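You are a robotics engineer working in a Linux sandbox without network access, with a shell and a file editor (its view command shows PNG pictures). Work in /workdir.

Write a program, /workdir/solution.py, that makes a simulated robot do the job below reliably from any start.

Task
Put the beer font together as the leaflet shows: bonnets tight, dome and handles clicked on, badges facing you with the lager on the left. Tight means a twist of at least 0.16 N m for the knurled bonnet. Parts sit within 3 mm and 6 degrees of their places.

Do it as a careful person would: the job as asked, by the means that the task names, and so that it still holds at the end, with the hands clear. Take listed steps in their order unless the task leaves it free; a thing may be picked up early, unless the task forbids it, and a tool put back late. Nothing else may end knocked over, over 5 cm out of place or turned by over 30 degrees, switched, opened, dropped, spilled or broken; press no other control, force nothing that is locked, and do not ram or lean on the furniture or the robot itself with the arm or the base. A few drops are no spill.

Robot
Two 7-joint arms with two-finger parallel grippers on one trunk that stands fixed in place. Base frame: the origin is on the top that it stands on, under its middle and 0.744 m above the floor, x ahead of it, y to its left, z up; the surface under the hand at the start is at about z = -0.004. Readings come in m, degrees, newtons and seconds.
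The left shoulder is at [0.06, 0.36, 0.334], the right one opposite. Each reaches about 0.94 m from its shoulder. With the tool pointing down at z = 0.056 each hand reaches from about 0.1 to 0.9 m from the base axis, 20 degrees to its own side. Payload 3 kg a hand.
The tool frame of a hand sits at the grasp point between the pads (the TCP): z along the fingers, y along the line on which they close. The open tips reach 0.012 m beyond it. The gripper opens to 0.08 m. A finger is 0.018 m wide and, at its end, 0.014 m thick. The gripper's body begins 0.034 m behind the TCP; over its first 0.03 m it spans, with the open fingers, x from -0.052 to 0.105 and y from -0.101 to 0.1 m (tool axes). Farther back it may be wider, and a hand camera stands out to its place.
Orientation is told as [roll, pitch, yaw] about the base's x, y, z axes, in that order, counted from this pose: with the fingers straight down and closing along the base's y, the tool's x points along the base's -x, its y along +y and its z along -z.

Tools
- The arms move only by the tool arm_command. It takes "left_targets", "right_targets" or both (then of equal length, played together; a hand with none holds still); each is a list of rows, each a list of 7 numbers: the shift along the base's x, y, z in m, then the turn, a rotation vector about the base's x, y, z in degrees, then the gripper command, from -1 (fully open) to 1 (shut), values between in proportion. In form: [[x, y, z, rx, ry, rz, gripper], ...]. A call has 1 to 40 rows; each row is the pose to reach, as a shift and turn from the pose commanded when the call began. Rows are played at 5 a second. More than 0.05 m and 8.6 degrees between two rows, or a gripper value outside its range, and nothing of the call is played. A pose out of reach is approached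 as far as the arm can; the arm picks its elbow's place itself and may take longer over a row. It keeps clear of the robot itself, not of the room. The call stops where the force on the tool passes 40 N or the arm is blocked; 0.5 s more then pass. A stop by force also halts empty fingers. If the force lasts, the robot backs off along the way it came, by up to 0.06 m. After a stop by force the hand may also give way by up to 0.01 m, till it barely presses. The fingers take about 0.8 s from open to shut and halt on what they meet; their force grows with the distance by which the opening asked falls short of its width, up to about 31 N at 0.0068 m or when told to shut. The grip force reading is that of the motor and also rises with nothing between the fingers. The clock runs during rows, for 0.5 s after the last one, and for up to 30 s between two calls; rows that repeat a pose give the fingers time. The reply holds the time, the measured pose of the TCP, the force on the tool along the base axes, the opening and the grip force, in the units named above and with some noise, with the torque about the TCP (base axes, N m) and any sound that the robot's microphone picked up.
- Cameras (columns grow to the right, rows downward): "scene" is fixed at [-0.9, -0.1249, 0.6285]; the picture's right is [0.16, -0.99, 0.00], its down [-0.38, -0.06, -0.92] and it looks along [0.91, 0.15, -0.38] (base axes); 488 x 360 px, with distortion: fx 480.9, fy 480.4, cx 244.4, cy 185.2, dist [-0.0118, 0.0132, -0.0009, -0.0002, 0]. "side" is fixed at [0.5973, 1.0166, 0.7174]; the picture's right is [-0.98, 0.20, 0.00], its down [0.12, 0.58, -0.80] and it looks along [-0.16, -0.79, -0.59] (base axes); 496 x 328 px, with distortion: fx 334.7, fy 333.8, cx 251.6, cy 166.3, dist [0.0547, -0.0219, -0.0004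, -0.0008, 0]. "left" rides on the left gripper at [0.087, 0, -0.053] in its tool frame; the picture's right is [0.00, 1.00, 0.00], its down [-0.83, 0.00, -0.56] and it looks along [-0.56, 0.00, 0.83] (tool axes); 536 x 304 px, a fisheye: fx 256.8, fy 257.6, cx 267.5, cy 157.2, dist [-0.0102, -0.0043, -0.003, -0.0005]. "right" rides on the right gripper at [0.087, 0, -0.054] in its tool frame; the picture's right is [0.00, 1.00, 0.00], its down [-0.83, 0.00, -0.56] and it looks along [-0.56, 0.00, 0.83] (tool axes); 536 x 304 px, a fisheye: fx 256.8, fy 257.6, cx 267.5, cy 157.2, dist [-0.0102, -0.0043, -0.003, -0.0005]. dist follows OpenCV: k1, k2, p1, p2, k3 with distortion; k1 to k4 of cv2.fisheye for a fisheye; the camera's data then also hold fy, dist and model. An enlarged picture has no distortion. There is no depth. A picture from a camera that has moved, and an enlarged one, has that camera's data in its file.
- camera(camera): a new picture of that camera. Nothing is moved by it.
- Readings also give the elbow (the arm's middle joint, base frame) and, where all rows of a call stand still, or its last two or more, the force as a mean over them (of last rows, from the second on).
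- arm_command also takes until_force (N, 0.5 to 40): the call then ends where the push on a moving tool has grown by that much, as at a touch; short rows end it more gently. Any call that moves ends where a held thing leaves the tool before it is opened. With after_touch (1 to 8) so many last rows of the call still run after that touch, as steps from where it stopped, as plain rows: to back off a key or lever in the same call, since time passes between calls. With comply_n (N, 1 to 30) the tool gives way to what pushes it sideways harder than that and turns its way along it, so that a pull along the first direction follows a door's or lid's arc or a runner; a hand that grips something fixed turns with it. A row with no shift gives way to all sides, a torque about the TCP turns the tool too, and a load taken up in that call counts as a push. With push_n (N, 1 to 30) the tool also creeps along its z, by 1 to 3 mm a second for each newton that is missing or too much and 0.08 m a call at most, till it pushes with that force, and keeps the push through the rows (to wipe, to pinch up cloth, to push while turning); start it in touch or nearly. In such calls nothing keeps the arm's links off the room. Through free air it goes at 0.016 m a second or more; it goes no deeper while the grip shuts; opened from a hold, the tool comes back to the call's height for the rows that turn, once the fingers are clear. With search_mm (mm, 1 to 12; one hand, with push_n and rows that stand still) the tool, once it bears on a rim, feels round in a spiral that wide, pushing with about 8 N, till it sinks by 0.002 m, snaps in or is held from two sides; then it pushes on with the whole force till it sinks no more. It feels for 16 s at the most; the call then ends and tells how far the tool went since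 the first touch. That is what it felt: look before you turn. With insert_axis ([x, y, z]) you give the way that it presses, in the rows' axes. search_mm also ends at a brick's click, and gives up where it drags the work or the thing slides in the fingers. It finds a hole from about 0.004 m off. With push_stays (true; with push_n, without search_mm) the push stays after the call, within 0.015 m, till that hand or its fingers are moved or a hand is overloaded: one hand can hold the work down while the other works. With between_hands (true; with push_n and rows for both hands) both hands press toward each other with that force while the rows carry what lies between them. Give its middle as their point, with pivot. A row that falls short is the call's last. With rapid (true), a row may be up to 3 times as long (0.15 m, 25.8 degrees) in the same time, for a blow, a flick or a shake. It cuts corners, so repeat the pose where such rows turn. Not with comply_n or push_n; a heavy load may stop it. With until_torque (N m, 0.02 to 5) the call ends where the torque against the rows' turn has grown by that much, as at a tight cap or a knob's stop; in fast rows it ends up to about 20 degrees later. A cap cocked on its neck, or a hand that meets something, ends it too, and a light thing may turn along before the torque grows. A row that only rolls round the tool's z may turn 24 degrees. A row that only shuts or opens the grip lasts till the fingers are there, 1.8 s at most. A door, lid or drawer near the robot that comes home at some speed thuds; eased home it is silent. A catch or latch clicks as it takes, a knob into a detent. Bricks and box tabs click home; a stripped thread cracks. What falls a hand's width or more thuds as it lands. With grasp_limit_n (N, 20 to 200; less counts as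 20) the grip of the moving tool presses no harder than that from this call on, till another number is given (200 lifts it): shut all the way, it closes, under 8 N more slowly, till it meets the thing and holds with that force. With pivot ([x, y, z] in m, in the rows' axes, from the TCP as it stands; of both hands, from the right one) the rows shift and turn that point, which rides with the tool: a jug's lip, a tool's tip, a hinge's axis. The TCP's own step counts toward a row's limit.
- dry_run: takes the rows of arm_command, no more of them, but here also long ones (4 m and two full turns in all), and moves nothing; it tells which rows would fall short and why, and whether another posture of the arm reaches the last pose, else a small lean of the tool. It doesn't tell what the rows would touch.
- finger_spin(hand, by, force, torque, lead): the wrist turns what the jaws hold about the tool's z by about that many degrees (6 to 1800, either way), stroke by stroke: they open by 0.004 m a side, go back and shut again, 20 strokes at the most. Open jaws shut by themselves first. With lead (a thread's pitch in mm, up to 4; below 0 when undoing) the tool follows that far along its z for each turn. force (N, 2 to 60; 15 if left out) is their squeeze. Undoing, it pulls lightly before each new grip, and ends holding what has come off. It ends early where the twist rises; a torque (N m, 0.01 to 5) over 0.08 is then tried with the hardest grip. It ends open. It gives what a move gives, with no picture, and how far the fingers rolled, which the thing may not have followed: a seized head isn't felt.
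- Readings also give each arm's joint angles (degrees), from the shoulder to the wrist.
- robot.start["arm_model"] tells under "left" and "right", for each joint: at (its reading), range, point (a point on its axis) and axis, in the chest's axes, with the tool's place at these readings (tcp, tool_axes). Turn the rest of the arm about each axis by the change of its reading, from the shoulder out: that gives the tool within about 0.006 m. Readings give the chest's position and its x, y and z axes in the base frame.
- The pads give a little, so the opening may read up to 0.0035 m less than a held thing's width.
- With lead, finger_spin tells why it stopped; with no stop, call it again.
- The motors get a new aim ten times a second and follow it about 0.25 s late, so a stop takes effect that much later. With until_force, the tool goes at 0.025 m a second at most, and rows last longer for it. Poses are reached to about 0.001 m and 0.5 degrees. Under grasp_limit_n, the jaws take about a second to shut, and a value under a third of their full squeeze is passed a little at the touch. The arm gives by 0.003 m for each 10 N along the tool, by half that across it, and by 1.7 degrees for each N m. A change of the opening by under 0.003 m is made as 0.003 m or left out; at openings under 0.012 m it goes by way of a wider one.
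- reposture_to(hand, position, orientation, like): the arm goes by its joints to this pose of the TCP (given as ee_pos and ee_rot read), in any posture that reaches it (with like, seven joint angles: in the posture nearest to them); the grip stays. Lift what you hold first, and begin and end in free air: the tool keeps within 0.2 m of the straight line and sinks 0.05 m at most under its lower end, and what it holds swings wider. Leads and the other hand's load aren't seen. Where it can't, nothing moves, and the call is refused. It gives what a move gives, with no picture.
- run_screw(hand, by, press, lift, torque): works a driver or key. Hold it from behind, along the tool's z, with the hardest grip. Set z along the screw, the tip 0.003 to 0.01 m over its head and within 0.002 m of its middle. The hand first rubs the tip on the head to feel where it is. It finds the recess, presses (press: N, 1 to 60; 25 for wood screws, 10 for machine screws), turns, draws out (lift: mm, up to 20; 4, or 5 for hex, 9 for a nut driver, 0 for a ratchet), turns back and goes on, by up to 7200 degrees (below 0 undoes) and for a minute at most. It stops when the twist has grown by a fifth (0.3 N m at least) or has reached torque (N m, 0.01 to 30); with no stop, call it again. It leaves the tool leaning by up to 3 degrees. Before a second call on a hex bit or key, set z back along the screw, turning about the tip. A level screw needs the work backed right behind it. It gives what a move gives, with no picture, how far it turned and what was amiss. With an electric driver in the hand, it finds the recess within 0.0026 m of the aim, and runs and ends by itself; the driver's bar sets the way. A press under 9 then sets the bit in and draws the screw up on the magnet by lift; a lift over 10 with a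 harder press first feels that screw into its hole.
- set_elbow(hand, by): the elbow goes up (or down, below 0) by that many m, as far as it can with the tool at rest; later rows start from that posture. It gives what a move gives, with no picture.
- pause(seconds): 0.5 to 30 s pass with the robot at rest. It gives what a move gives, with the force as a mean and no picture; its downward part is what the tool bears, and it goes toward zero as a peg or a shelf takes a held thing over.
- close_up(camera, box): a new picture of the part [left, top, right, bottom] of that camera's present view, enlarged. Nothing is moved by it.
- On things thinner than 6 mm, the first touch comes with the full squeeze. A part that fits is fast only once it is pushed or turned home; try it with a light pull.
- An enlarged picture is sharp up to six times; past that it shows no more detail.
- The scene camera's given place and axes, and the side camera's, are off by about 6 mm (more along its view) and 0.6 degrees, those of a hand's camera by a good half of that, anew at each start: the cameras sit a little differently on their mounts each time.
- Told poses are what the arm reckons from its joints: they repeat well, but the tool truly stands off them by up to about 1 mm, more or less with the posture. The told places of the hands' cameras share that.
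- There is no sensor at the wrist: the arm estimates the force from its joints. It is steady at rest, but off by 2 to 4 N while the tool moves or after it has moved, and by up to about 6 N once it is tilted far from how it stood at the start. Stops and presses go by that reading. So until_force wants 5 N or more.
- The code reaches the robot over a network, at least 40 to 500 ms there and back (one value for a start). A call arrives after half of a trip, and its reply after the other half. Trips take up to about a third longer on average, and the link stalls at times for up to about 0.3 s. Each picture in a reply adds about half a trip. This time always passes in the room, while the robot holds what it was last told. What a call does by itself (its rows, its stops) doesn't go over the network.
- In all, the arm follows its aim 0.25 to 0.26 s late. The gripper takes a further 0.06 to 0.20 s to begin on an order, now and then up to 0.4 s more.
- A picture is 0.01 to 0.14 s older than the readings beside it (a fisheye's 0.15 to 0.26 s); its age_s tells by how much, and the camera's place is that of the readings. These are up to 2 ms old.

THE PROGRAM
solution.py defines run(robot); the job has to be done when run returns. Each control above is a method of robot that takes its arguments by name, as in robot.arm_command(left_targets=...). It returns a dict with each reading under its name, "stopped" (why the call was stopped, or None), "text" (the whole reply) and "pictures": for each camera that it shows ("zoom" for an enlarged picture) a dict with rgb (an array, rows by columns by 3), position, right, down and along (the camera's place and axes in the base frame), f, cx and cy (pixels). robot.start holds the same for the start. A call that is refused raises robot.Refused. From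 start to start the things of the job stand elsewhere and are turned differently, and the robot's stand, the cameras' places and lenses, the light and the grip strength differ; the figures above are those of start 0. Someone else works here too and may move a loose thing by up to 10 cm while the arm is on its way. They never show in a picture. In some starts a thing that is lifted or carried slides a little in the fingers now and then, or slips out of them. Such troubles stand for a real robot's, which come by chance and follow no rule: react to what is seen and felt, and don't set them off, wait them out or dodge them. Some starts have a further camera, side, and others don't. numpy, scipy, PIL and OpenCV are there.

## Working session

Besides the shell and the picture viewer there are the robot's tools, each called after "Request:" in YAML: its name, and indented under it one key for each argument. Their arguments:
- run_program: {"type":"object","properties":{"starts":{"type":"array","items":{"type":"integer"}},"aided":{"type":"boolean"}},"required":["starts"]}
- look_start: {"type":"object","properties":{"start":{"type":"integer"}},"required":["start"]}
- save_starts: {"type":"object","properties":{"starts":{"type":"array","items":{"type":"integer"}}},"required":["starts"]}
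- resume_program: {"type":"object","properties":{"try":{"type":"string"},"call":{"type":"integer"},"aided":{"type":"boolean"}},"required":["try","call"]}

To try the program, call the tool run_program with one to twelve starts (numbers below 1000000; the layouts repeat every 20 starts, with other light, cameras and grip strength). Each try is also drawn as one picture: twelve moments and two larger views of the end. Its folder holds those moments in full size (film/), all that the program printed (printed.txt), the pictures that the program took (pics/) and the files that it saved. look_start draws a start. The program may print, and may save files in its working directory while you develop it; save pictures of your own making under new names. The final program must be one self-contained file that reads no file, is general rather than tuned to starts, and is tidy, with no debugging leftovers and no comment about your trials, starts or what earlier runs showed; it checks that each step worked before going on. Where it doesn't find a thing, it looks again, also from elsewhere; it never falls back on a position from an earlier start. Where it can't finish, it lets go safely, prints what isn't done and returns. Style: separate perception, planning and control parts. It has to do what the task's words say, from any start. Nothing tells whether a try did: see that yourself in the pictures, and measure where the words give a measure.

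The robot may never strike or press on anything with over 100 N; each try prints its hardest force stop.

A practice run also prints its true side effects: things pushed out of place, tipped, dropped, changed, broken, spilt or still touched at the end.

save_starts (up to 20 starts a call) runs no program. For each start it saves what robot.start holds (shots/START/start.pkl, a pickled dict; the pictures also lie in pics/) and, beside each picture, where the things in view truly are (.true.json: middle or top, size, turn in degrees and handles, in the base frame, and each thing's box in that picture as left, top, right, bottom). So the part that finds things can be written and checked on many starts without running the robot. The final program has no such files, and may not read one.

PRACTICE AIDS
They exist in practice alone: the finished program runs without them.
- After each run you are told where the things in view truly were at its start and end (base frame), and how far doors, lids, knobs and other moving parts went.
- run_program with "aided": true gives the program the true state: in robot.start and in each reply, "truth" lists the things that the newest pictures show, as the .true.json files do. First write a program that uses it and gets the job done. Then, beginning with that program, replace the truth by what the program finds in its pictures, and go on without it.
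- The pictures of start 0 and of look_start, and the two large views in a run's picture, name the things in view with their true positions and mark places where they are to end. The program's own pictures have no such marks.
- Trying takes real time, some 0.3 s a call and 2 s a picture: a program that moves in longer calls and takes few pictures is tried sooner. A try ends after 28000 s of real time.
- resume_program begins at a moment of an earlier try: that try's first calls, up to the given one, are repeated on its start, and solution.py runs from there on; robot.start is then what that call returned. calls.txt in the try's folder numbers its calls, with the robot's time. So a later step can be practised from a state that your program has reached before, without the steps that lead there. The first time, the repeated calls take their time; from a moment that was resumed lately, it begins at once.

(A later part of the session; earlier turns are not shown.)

View /workdir/v/a.png

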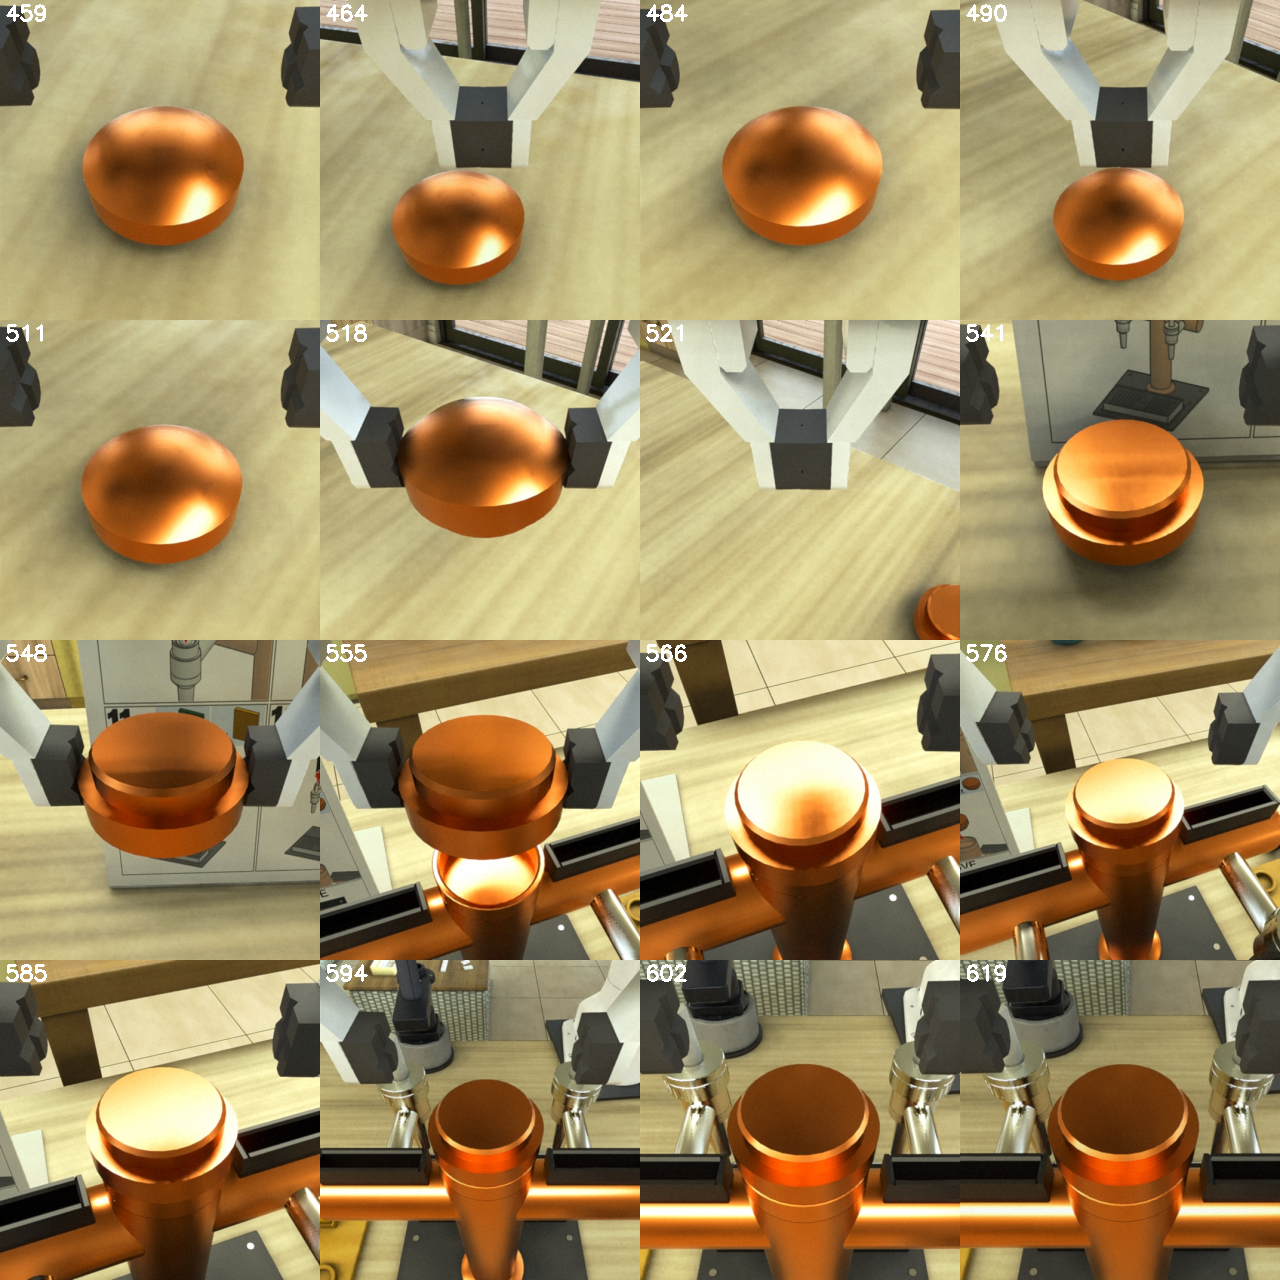

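```bash
cd /workdir; cat src/c_parts.py src/f_find.py
```

```text
# The font stands on the origin of its drawing. Its taps point along -x, and +y is on the left.
SIDES = {"left": 1, "right": -1}
PLATE_TOP, RACK_TOP, COLUMN_TOP, SLOT_TOP, TAP_TOP = 6.2, 9.5, 234.0, 222.0, 211.7
TRAY_X, TAP_X, TAP_Y = -105.0, -75.0, 62.0
LEAFLET_LEAN = 30
SEAL_WIDTH = 15.4


def walls(x, y, thickness, height, pose=None, outlined=False):
    """Four walls whose outer faces lie so far from their middle."""
    return [Block(xs, ys, (1, height), pose=pose, outlined=outlined) for side in (1, -1)
            for xs, ys in (((side * (x - thickness), side * x), (-y, y)),
                           ((-x, x), (side * (y - thickness), side * y)))]


def frame_shape(outlined):
    """The low frame on the font's plate in which the tray sits."""
    return walls(49, 94, 3, 11, shift(TRAY_X, 0, 0), outlined)


def tap_shape(pose=None):
    return Lathe([(5.5, 138), (8.4, 180), (14, 180), (14, 201.4), (12, 201.4), (12, TAP_TOP)],
                 [(12, TAP_TOP), (9.9, TAP_TOP), (14, 201.4)], pose)


def font_shape():
    solids = [Block((-165, 45), (-110, 110), (0.3, 4.5)),
              Block((-162, 42), (-107, 107), (4.5, PLATE_TOP), outlined=False),
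              *frame_shape(False),
              Lathe([(36, 5), (36, 10), (25, 18), (25, COLUMN_TOP)],
                    [(25, COLUMN_TOP), (21.9, COLUMN_TOP)]),
              Lathe([(17, -100), (19, -98), (19, 98), (17, 100)],
                    pose=shift(0, 0, 190) @ turn("x", 90))]
    for side in SIDES.values():
        solids += [Block((-7.6, 7.6), (side * 32.4, side * 91.6), (205, SLOT_TOP)),
                   tap_shape(shift(TAP_X, side * TAP_Y, 0)),
                   Lathe([(8, TAP_X), (8, 0)], pose=shift(0, side * TAP_Y, 190) @ turn("y", 90))]
        solids += [Lathe([(3.5, 5), (3.5, 6.4)], [(3.5, 6.4)], shift(x, side * 95, 0), False)
                   for x in (-35, 30)]
    return solids


def rack_shape():
    solids = [Block((-60, 60), (-115, 115), (0, RACK_TOP), rim=True)]
    solids += [Block((-42, -28), (y - 29, y + 29), (RACK_TOP, 22), outlined=False)
               for y in (-50, 50)]
    solids += [Lathe([(r, RACK_TOP), (r, 17)], [(r, 17), (r - 3.7, 17)], shift(35, y, 0))
               for r, y in ((15.8, 85), (15.8, 30), (13.2, -30), (13.2, -85))]
    return solids


def on_leaflet(ys, zs):
    """Points of the leaflet's leaning face, given from the middle of the dark plan on it."""
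    return apply(turn("y", LEAFLET_LEAN) @ shift(-0.3, -135, 45), lattice([0], ys, zs))


def leaflet_shape():
    plan = on_leaflet((-34.5, 34.5), (-34, 34))
    return [Block((0, 185), (-202, 202), (0, 1)),
            Block((0, 2), (-202, 202), (0, 293), pose=turn("y", LEAFLET_LEAN)),
            Block((148, 185), (-190, 190), (1, 248), outlined=False),
            Lines(plan[[(0, 1), (1, 3), (3, 2), (2, 0)], :])]


def beyond_shape():
    """The higher table behind the font's own, and the things on it."""
    return [Block((348, 900), (-900, 900), (0, 135)), Block((420, 900), (-900, 900), (135, 270))]


def tray_shape():
    corners = np.array([(45.3, 90.5), (-45.3, 90.5), (-45.3, -90.5), (45.3, -90.5)])
    rims = [[(*a, z), (*b, z)] for a, b in zip(corners, np.roll(corners, 1, 0)) for z in (0, 22.7)]
    ledges = [[(-42, y, 16), (42, y, 16)] for y in (-81.1, 81.1)]
    return [Block((-45, 45), (-90, 90), (0, 2), outlined=False), *walls(45, 90, 2.7, 22.5),
            Lines(rims + ledges)]


def grid_shape():
    slots = [[(-32, y, 3.5), (32, y, 3.5)]
             for y in np.outer((1, -1), 16.1 + 9.53 * np.arange(7)).flat]
    return [Block((-41, 41), (-86, 86), (0, 3.5)), Lathe([(8, 3.5), (8, 19.6)], [(8, 19.6)]),
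            Lines(slots)]


def seal_shape(width=SEAL_WIDTH):
    """A seal, which fingers can squeeze to a smaller width along y."""
    wall = [(7.7, 0), (7.7, 9)]
    return [Lathe(wall, wall + [(3.9, 0), (3.9, 9)], np.diag([1, width / SEAL_WIDTH, 1, 1]))]


class Kind:
    """What is known of a kind of thing.

    Its colour is a range each of redness, yellowness and brightness, and shows at the probes.
    It is sought in steps of grain. Each rest is a way to lie on a level top, with the turn about
    the vertical after which it looks the same; the usual rests come first. With hollow, the middle
    of its top shows dark.
    """

    def __init__(self, solids, colour, probes, grain, rests, usual=1, hollow=False):
        self.solids, self.colour, self.probes = solids, colour, np.array(probes, float)
        self.grain, self.rests, self.usual, self.hollow = grain * MM, rests, usual, hollow


def upright(period=0):
    return np.eye(4), period


def lying(radius, middle, tilt=90):
    return shift(0, 0, radius) @ turn("y", tilt) @ shift(0, 0, -middle), 180


def upturned(height, period=0):
    return shift(0, 0, height) @ turn("y", 180), period


BLACK = ((-0.2, 0.2), (-0.25, 0.25), (0, 0.62))
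DARK = ((-0.5, 1.0), (-0.5, 1.0), (0, 0.42))
WHITE = ((-0.15, 0.11), (-0.14, 0.19), (0.68, 9))
STEEL = ((-0.2, 0.15), (-0.2, 0.29), (0.38, 9))
RED = ((0.55, 9), (-0.7, 9), (0.3, 9))
COPPER = ((0.28, 1.1), (-0.05, 9), (0.4, 9))
YELLOW = ((0, 0.75), (0.5, 9), (0.65, 9))
GREEN = ((-9, -0.1), (0.04, 9), (0.25, 9))
HOLE, BORE = 6.7, 12.4
BADGE = [Block((-4, 4), (-25.9, 25.9), (0, 57.8), rim=True)]

# Things are sought in this order, so that the plainer ones keep their places from the others.
KINDS = {
    "plate": Kind([Block((-105, 105), (-110, 110), (0.3, 4.5))], BLACK,
                  lattice((0, -80, 80), (0, -80, 80), [5]), 8, [upright(90)]),
    "grid": Kind(grid_shape(), BLACK, lattice((0, -36, 36), (0, -80, 80), [3]), 6, [upright(180)]),
    "tray": Kind(tray_shape(), STEEL, lattice((0, -25, 25), (0, -65, 65), [8]), 6, [upright(180)]),
    "dome": Kind([Lathe([(20.5, 0), (20.5, 8.3), (26, 8.3), (26, 19.2), (20, 23), (11, 26.5),
                         (0, 28)], [(26, 19.2)])], COPPER,
                 lattice((0, -12, 12), (0, -12, 12), [20]), 3,
                 [upright(), lying(26, 14), upturned(28)]),
    "lager badge": Kind(BADGE, YELLOW, lattice([0], (0, -20, 20), (32, 50)), 3,
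                        [upright(180), lying(4, 29)]),
    "cider badge": Kind(BADGE, GREEN, lattice([0], (0, -20, 20), (32, 50)), 3,
                        [upright(180), lying(4, 29)]),
    "seal": Kind(seal_shape(), RED, lattice((4, -4), (4, -4), [9]), 1.6,
                 [upright(), lying(7.7, 4.5)]),
    "bonnet": Kind([Lathe([(17, 0), (17, 14.7)], [(17, 14.7), (HOLE, 14.7), (BORE, 0)])], STEEL,
                   lattice((-8.5, 8.5), (-8.5, 8.5), [13]), 2.2,
                   [upright(), lying(17, 7.4), upturned(14.7)], hollow=True),
    "piston": Kind([Lathe([(8, 0), (8, 15), (6, 15), (6, 48), (5.3, 50)], [(5.3, 50), (8, 15)])],
                   WHITE, lattice([0], [0], (25, 5, 14, 36, 46)), 2.6,
                   [upright(), lying(7.4, 25, 93.5), upturned(50)], 2),
    "handle": Kind([Lathe([(10.45, 0), (10.45, 18), (12.7, 65.4), (7.8, 71.8)], [(7.8, 71.8)])],
                   BLACK, lattice([0], [0], (36, 6, 20, 52, 65)), 2.8,
                   [upright(), lying(12.4, 36, 87), upturned(72)], 2),
}

# The hand is drawn in the tool frame.
HAND_BODY = [Block((-23, 23), (-101, 101), (-65, -34)), Block((-32, 32), (-101, 101), (-105, -65)),
             Block((-33, 33), (-88, 88), (-145, -105)), Block((-54, -23), (-18, 18), (-92, -50)),
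             Block((32, 72), (-8, 8), (-112, -75)), Block((72, 112), (-16, 16), (-98, -64)),
             Block((72, 105), (-16, 16), (-64, -48))]
PAD_MIDDLE, PAD_HALF = 3.2, 8.8


def finger_shape(opening):
    half = opening / MM / 2
    return [Block((-x, x), (side * (half + inner), side * (half + outer)), zs)
            for side in (1, -1)
            for x, inner, outer, zs in ((PAD_HALF, 0, 14, (-5.6, 12)), (10, 6, 20, (-16, -5.6)),
                                        (10.5, 11, 27, (-34, -16)))]


def pad_edges(opening, side):
    """The edges of a finger's pad that the hand's own camera sees."""
    ends = np.array([[(8.8, 9.1, -5), (8.8, 9.1, 8.5)], [(8.8, 0, -5.4), (8.8, 9, -5.4)],
                     [(8.8, 0, 9.9), (8.8, 8, 9.9)], [(-8, 8.1, -5.4), (8, 8.1, -5.4)],
                     [(-8.8, 0, -5.4), (-8.8, 7, -5.4)]]) + [0, opening / MM / 2, 0]
    return Lines(ends * [1, side, 1])


FEET = np.array([(60, 360, 0), (60, -360, 0)])


def stand_shape():
    """The fixed parts of the robot, in the base frame: its mast and the feet of its arms."""
    solids = [Lathe([(58, -12), (58, 60), (45, 60), (45, 95)], pose=shift(-15, 0, 0)),
              Block((-140, 62), (-32, 32), (88, 120)),
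              Lathe([(27, 0), (27, 900)], pose=shift(-24, 0, 100) @ turn("y", -11))]
    for foot in map(shift, FEET):
        solids += [Block((-150, 97), (-93, 93), (-12, 1), pose=foot),
                   Block((-155, -20), (-92, 92), (0, 75), pose=foot),
                   Lathe([(82, 0), (74, 50), (60, 140), (58, 215)], pose=foot)]
    return solids


def berth_shape():
    """The room around the feet of the arms that the robot keeps its hands out of."""
    profile = [(70, 18), (90, 24), (101, 34), (101, 152), (80, 168), (80, 215)]
    return [Lathe(profile, pose=shift(foot)) for foot in FEET]


def tint_share(views, points, colour):
    """For each point, the share of the views in which it has the colour."""
    if not len(points):
        return np.zeros(0)
    middle = points.mean(0)
    radius = length(points - middle).max() + 0.01
    hits, seen = sum((view.tinted(points, colour) for view in views if view.shows(middle, radius)),
                     np.zeros((2, len(points))))
    return hits / (seen + np.clip(0.02 * len(views), 0.02, 0.4))


def merit(thing, views, tolerance, others):
    """From 0 to 1, how well edges and colour together bear a thing out."""
    kind = KINDS[thing.kind]
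    tint = tint_share(views, thing.point(kind.probes), kind.colour).mean()
    return grade(thing, views, tolerance, others) * min(1, 0.3 + tint)


def resting(name, rest, scale):
    """A thing in one of its rests over the origin, in all the turns worth telling apart."""
    kind, (pose, period) = KINDS[name], rest
    pose = pose.copy()
    pose[:3, 3] *= scale * MM
    thing = Thing(name, kind.solids, pose, scale)
    count = math.ceil(math.radians(period) * thing.ball()[1] / (2.4 * kind.grain))
    return [thing.at(turn("z", yaw) @ pose) for yaw in np.linspace(0, period, count or 1, False)]


def sweep(name, rests, scale, views, spots, count):
    """The likeliest guesses for a thing that rests on one of the spots, so many for each region."""
    kind, scores, guesses = KINDS[name], [], []
    for rest in rests:
        turns = resting(name, rest, scale)
        probes = np.array([guess.point(kind.probes) for guess in turns])
        height = probes[:, 0].mean(0)
        likely = spots[tint_share(views, spots + height, kind.colour) > 0.34]
        if kind.hollow and rest is kind.rests[0]:
            likely = likely[tint_share(views, likely + height * UP, DARK) > 0.34]
        cells = np.floor(likely[:, :2] / (0.12 if height[2] > 0.018 else 0.4)) @ [1, 100]
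        for cell in np.unique(cells):
            here = likely[cells == cell]
            middle = here.mean(0)
            table = np.array([match(guess.at(shift(middle) @ guess.pose), views, here - middle,
                                    kind.grain, samples=32) for guess in turns])
            top = np.argsort(-table.max(0))[:1500]
            here, best, best_turn = here[top], table.max(0)[top], table.argmax(0)[top]
            points = here[:, None] + probes[best_turn]
            tint = tint_share(views, points.reshape(-1, 3), kind.colour).reshape(len(top), -1)
            best *= 0.2 + tint.mean(1)
            for _ in range(count):
                index = best.argmax()
                guess = turns[best_turn[index]]
                scores.append(best[index])
                guesses.append(guess.at(shift(here[index]) @ guess.pose))
                best[length(here - here[index]) < 5 * kind.grain] = -1
    return [guesses[index] for index in np.argsort(scores)[::-1] if scores[index] > 0]


def is_round(thing):
    return isinstance(thing.solids[0], Lathe)


def is_badge(thing):
    return thing.kind.endswith("badge")


def is_large(thing):
    return thing.kind in ("tray", "grid")


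def is_lying(thing):
    return abs(thing.axis[2]) < 0.6


def spun(thing, axis, degrees):
    """The thing turned about an axis through its middle."""
    middle = thing.ball()[0]
    return thing.at(shift(middle) @ turn(axis, degrees) @ shift(-middle) @ thing.pose)


def levelled(thing):
    """The thing set truly upright, or a badge truly flat, if it is nearly so."""
    flat = is_badge(thing) and is_lying(thing)
    axis = thing.pose[:3, 0] * thing.pose[2, 0] if flat else thing.axis
    lean = angle_between(axis, UP)
    return spun(thing, np.cross(axis, UP), lean * (lean < 8))


def print_contrast(badge, views):
    """How clearly the views show the disc that is printed near the top of a badge's face."""
    points = badge.point(lattice([-4], (0, -17, 17), (39, 41))).reshape(3, 2, 3)
    facing = [view for view in views if unit(badge.origin - view.eye) @ badge.pose[:3, 0] > 0.3]
    total, seen = sum((view.shade(points).sum(2) for view in facing), np.zeros((2, 3)))
    shades = total / (seen + 0.1) * (1 if badge.kind == "cider badge" else -1)
    return shades[0] - shades[1:].max()


def as_printed(badge, views):
    """A badge turned so that its print is where the views show it, or else away from them."""
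    ways = [badge, *(spun(badge, axis, 180) for axis in badge.pose[:3, 2::-1].T)]
    contrasts = [print_contrast(way, views) for way in ways]
    if max(contrasts) > 0.2:
        return ways[np.argmax(contrasts)]
    return max(ways[:2], key=lambda way: (views[-1].eye - way.origin) @ way.pose[:3, 0])


def as_bored(bonnet, views):
    """A bonnet turned so that the hole in its top and the bore below are as the views show them."""
    doubt = 0.0
    for view in views:
        from_above = (view.eye - bonnet.ball()[0]) @ bonnet.axis > 0
        face = bonnet.solids[0].profile[int(from_above), 1]
        rings = [Lathe([(radius, face)], [(radius, face)], outlined=False)
                 for radius in (HOLE, BORE)]
        hole, bore = (match(Thing("ring", [ring], bonnet.pose, bonnet.scale), [view],
                            np.zeros((1, 3)), 0.0006)[0] for ring in rings)
        doubt += bore - hole if from_above else hole - bore
    return spun(bonnet, bonnet.pose[:3, 0], 180 * (doubt > 0.25))


def as_shown(part, views):
    """A part whose outline is the same either way round, turned as the views show it to be."""
    if is_badge(part) and is_lying(part):
        return as_printed(part, views)
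    return as_bored(part, views) if part.kind == "bonnet" else part


def framing(thing, margin):
    """Balls that between them hold a thing and a margin, each small enough for one picture."""
    middle, radius = thing.ball()
    if not is_large(thing):
        return [(middle, radius + margin)]
< truncated lines 333-337 >
...each, finest, others, height=0.0):
    """Searches about a resting thing's place, from coarse to fine, then fits it to the views."""
    axes = [UP, thing.pose[:3, 1]] if is_lying(thing) else [UP] * (not is_round(thing))
    tolerance = reach / 6
    offsets = lattice(span(reach, tolerance), span(reach, tolerance), span(height, 0.003))
    while True:
        angle = math.degrees(2 * tolerance / thing.ball()[1])
        guesses = [thing] + [spun(thing, axis, sign * angle) for axis in axes for sign in (1, -1)]
        thing = best_match(guesses, views, offsets, tolerance, others)
        if tolerance < finest * MM:
            break
        tolerance *= 0.6
        near = span(4 * tolerance, 0.8 * tolerance)
        offsets = lattice(near, near, span(min(height, tolerance), tolerance))
    tilt = 10 if is_lying(thing) else 1
    return fit(thing, views, freedom((5, 5, 2), (tilt, tilt, 10)),
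               np.array([2.2, 1.6, 1, 1]) * finest, others)


def settle(guess, views, reach, finest, others, height=0.0):
    """Homes in on a guess, a lying one both ways round. Returns its merit and the fit."""
    fits = [home_in(spun(guess, UP, way), views, reach, finest, others, height)
            for way in ((0, 180) if is_lying(guess) and is_round(guess) else (0,))]
    return max(((merit(thing, views, 0.7 * finest * MM, others), thing) for thing in fits),
               key=lambda pair: pair[0])


def propped(part, views, others):
    """The best fit for a flat part that may rest on something at one side."""
    guesses = []
    for roll, pitch in lattice(span(8, 2), span(15, 3)):
        guess = spun(spun(part, part.pose[:3, 0], roll), part.pose[:3, 1], pitch)
        rise = part.corners()[:, 2].min() - guess.corners()[:, 2].min()
        guesses.append(guess.at(shift(rise * UP) @ guess.pose))
    near = span(0.008, 0.002)
    guess = best_match(guesses, views, lattice(near, near, span(0.006, 0.002)), 0.002, others)
    return fit(guess, views, freedom(3, 3), (2.5, 1.5, 1, 0.6, 0.4), others)


def find_from_near(part, views, others):
    """A resting part as close views show it, with its grade. The later views must agree alone.

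    Of fits that are about as good, it takes the one that has the part nearest to where it was.
    """
    level = levelled(part)
    fits = [home_in(part, views, 0.003, 0.4, others),
            fit(level, views, freedom((5, 5, 2), (1, 1, 10)), (5, 3, 2, 1.2, 0.7, 0.4), others)]
    fits += [settle(level.at(shift(rise * UP) @ level.pose), views, 4 * KINDS[part.kind].grain, 0.4,
                    others)[1] for rise in span(0.005, 0.0025)]
    fits += [propped(level, views, others)] if is_large(part) else []
    scores = np.array([[grades(seen, some, others) for some in (views, views[len(views) // 2:])]
                       for seen in fits]).min(1).mean(1)
    moved = length(np.array([seen.ball()[0] for seen in fits]) - part.ball()[0])
    best = (scores - 10 * np.minimum(moved, 0.005 if is_large(part) else 0.008)).argmax()
    seen = fits[best]
    if part.kind in ("seal", "bonnet"):
        seen = spun(seen, UP, 180 * (seen.axis @ part.axis < 0))
    return scores[best], as_shown(seen, views)


def find_in_hand(held, views):
    """A held part as the hand's own camera shows it, with its grade.

    It may have slid or swung between the pads, and the grid may have turned about its knob.
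    The farther a fit has it from where it was, the better that fit has to be.
    """
    tool, play = views[0].tool, 20 * held.ball()[1]
    tolerance, down = max(0.7, play), unit(tool[:3, :3] @ (tool[2, :3] * [-1, 0, -1]))
    if held.kind == "seal":
        held = Thing("seal", seal_shape((views[0].opening / MM + 0.3) / held.scale),
                     held.pose, held.scale)

    def search(thing, way, pivot, degrees, sideways=0):
        guesses = [thing.at(pivot @ turn("y", angle) @ inverse(pivot) @ thing.pose)
                   for angle in span(degrees, 3)]
        offsets = lattice(range(-8, 17), span(sideways, 1.5)) @ [way, tool[:3, 0]] * MM
        return best_match(guesses, views, offsets, tolerance * MM, toll=5)

    slid = [search(held, way, held.pose @ turn("x", 90), 24 * (held.kind == "grid"))
            for way in (down, tool[:3, 2])]
    swung = [search(slid[0], down, tool, degrees) for degrees in (3, 48)]
    sidled = search(held, tool[:3, 2], tool, 9, 12)
    spread = freedom((0.6, 1, 1), (play, min(2 * play, 1.5), play), 1.5, tool)
    fits = [fit(guess, views, spread, (2 * tolerance, 1.2 * tolerance, 0.7, 0.4))
            for guess in (held, *slid, *swung, sidled)]
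    moves = np.array([difference(held.pose, seen.pose) for seen in fits])
    doubts = 1 + 25 * length(moves[:, :3]) + 2.5 * np.abs(moves[:, 3:] @ tool[:3, 1])
    scores = np.array([grades(seen, views).mean() for seen in fits])
    best = (scores / doubts)[:-1].argmax()
    if scores[-1] > 1.35 * scores[best] + 0.01 and held.kind != "seal":
        best = -1
    return scores[best], fits[best]


def find_seated(part, views, others):
    """A part as it sits at or over its seat, with its grade. A piston that is stuck may lean."""
    lean, margin = (10, 0.035) if part.kind == "piston" else (0, 0.08)
    guesses = [part.at(part.pose @ turn("x", roll) @ turn("y", pitch))
               for roll, pitch in lattice(span(lean, 5), span(lean, 5))]
    offsets = lattice(span(0.004, 0.001), span(0.004, 0.001), np.arange(-2, 26) * MM)
    fits = [fit(guess, views, freedom(2, 4), (2, 1.2, 0.7, 0.4), others)
            for guess in (part, best_match(guesses, views, offsets, 0.0008, others))]
    scores = [grade(thing, views, 0.0004, others) for thing in fits]
    best = int(scores[1] > scores[0] + margin)
    return scores[best], fits[best]


def shows_seal(views, font, seat):
    """Whether the red of a seal shows in the mouth of a tap."""
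    mouth = font.point(lattice(seat[0] + span(6, 1.5), seat[1] + span(6, 1.5), [TAP_TOP]))
    return tint_share(views, mouth, RED).mean() > 0.08


def find_font(views):
    """A first guess at the font, from its dark plate and then from its whole outline."""
    spots = lattice(np.arange(0, 0.75, 0.008), span(0.5, 0.008), [-0.005])
    guesses = [Thing("font", font_shape(), plate.pose @ turn("z", yaw + more)
                     @ shift(0.06 * scale, 0, 0), scale)
               for plate in sweep("plate", KINDS["plate"].rests, 1.0, views, spots, 2)[:2]
               for yaw, more, scale in lattice(range(0, 360, 90), (-2, 2), (0.96, 1.04))]
    near = span(0.016, 0.004)
    return best_match(guesses, views, lattice(near, near, span(0.008, 0.008)), 0.005)


def find_rack(font, views):
    guess = Thing("rack", rack_shape(), font.pose, font.scale)
    offsets = lattice(span(0.1, 0.004), span(0.1, 0.004) - 0.27, [0]) @ font.pose[:3, :3].T
    return fit(best_match([guess], views, offsets, 0.003), views, freedom((5, 5, 0), (0, 0, 5)),
               (4, 3, 1.5))


def find_leaflet(font, views):
    """The leaflet, which faces much as the font does, by the dark plan on it and by its outline."""
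    guess = Thing("leaflet", leaflet_shape(), font.pose)
    offsets = lattice(span(0.5, 0.007), span(0.7, 0.007), [0])

    def shade(ys):
        points = guess.point(on_leaflet(ys, (-24, -10, 5))) + offsets[:, None]
        total, seen = sum(view.shade(points) for view in views).sum(2)
        return total / (seen + 2)

    paper = np.min([shade([y]) for y in (-46, 46, 70, 160)], 0)
    contrast = np.minimum(paper - np.max([shade([y]) for y in span(28, 28)], 0), 0.6)
    likely = np.argsort(-contrast)[:400]
    plan, fits = guess.point(on_leaflet([0], [0]))[0], []
    for scale in 1.02 + span(0.09, 0.03):
        guesses = []
        for yaw in span(12, 2):
            tried = guess.at(font.pose @ turn("z", yaw), scale)
            moves = offsets[likely] + (plan - tried.point(on_leaflet([0], [0]))) * [1, 1, 0]
            scores = match(tried, views, moves, 0.006) + 0.6 * contrast[likely]
            guesses.append((scores.max(), tried.at(shift(moves[scores.argmax()]) @ tried.pose)))
        fits.append(fit(max(guesses, key=lambda pair: pair[0])[1], views,
                        freedom((10, 10, 0), (0, 0, 3), 3), (8, 6, 4, 3)))
    return best_match(fits, views, np.zeros((1, 3)), 0.003)


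class Scene:
    """Where everything is believed to be."""

    def __init__(self, font, views):
        self.font = font
        self.stand = Thing("stand", stand_shape(), np.eye(4))
        self.beyond = Thing("beyond", beyond_shape(), font.pose)
        self.loose, self.fitted, self.leaflets = [], {}, []
        self.mislaid, self.disproved = [], []
        self.mask(views)
        self.rack = find_rack(font, views)
        self.leaflets.append(find_leaflet(font, views))
        self.ground = [corner for thing in (font, self.rack, *self.leaflets)
                       for corner in thing.corners()] + [(0.1, 0.4, 0), (0.1, -0.4, 0)]

    @property
    def table(self):
        return self.font.origin[2]

    def things(self, without=None):
        everything = [self.font, self.rack, self.stand, self.beyond, *self.leaflets,
                      *self.fitted.values(), *self.loose]
        return [thing for thing in everything if thing is not without]

    def greys(self):
        """Points without colour, on the font's plate and on the leaflet's paper."""
        return np.vstack([self.font.point(lattice(span(30, 10), (-80, -60, 60, 80), [PLATE_TOP])),
                          self.leaflets[0].point(on_leaflet((-46, 46, 70, 160), span(30, 6)))])

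    def disprove(self, part):
        """Notes that a part is to be sought anew, and that its place has misled once."""
        self.disproved.append(part)
        self.mislaid.append(part)

    def font_near(self, seat, views):
        """The font, placed by what close views show of it and its fittings around a seat."""
        fittings = [placed(solid, shift(step.seat)) for step, part in self.fitted.items()
                    if step.kind in ("piston", "bonnet") and step.seat != seat
                    for solid in part.solids]
        solids = [solid for solid in self.font.solids + fittings
                  if solid.distance(apply(solid.into, [seat]))[0] < 120]
        others = [part for step, part in self.fitted.items()
                  if step.kind not in ("seal", "piston", "bonnet") or step.seat == seat]
        seen = fit(Thing("font", solids, self.font.pose, self.font.scale), views,
                   freedom(1.5, 0.05), (2.5, 1.5, 0.8, 0.5), others)
        return self.font.at(seen.pose)

    def near(self, thing, views):
        """The things that may hide some of this one in the views."""
        middle, radius = thing.ball()
        eyes = np.unique([view.eye.round(2) for view in views], axis=0)
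        sight = np.linspace(middle, eyes, 30).reshape(-1, 3)
        return [other for other in self.things(thing)
                if other.distance(sight).min() < radius]

    def mask(self, views):
        """Leaves tall fixed things, and the edges of flat ones, out of views of the table."""
        tall = [Thing(thing.kind, [solid for solid in thing.solids
                                   if apply(solid.pose, solid.corners())[:, 2].max() > 20],
                      thing.pose, thing.scale) for thing in (self.font, self.stand)]
        plate = Thing("plate", self.font.solids[:1] + frame_shape(True), self.font.pose,
                      self.font.scale)
        aloft = [part for part in self.fitted.values() if part.origin[2] > self.table + 0.1]
        for view in views:
            view.clear[:] = 1
            view.cover([*tall, *aloft, *self.leaflets, *view.hand])
            view.cover_edges([plate, self.stand])

    def within(self, spots):
        """Those spots that lie amid things seen to stand on the table, and so on the table."""
        hull = cv2.convexHull(np.array(self.ground)[:, :2].astype(np.float32))
        return spots[[cv2.pointPolygonTest(hull, tuple(spot[:2]), True) > 0.02 for spot in spots]]

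    def beside(self, part, distance):
        """The loose parts of other kinds that come so near to this one, the nearest first."""
        gaps = {other: part.distance(other.surface(0.005)).min() for other in self.loose
                if other.kind != part.kind}
        return sorted((other for other in gaps if gaps[other] < distance), key=gaps.get)

    def spots(self, grain, around=None, radius=0.0):
        """Places on which a loose thing may rest, all over the table or around a point."""
        step = 1.25 * grain
        if around is None:
            spots = lattice(np.arange(-0.28, 0.8, step), span(0.7, step), [self.table])
        else:
            spots = lattice(around[0] + span(radius, step), around[1] + span(radius, step),
                            [self.table])
        spots = spots[self.beyond.distance(spots) > 0.018]
        tops = {"font": PLATE_TOP, "rack": RACK_TOP, "tray": 2, "grid": 3.5}
        for base in self.things():
            if base.kind in tops:
                on = base.solids[0].distance(base.drawn(spots) * [1, 1, 0]) < 1
                spots[on, 2] = base.point(0, 0, tops[base.kind])[2]
        return spots

    def facing(self, part, views):
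        """A part the way round that it is seen to be. A standing badge faces as the font does."""
        if is_badge(part) and not is_lying(part):
            return spun(part, part.axis, 180 * (part.pose[:3, 0] @ self.font.pose[:3, 0] < 0))
        return as_shown(levelled(part) if is_badge(part) else part, views)

    def seek(self, name, views, count, spots, any_rest=False):
        """Up to so many things of a kind that the views show, with their merits, the best first."""
        kind, taken, found = KINDS[name], self.things(), []

        def has_room(thing):
            return all((other.distance(thing.point(kind.probes)) < 0.0005).mean() < 0.4
                       and length(other.ball()[0] - thing.ball()[0]) > 0.01 for other in taken)

        for thing in taken:
            if thing.kind in (name, "grid") and thing in self.loose:
                spots = spots[thing.distance(spots) > 0.004]
        guesses = sweep(name, kind.rests[:None if any_rest else kind.usual], self.font.scale,
                        views, spots, 6)
        guesses = sorted(itertools.islice(filter(has_room, guesses), 30),
                         key=lambda guess: -merit(guess, views, kind.grain, ()))
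        fits = [settle(guess, views, 3 * kind.grain, 1.3, self.near(guess, views), 0.003)
                for guess in guesses[:3 + 3 * count]]
        fits = [(score * 0.75 ** sum(length(ghost.ball()[0] - thing.ball()[0]) < 0.015
                                     for ghost in self.disproved), thing) for score, thing in fits]
        for score, thing in sorted(fits, key=lambda pair: -pair[0]):
            if has_room(thing):
                found.append((score, self.facing(thing, views)))
                taken.append(thing)
        return found[:count]
```

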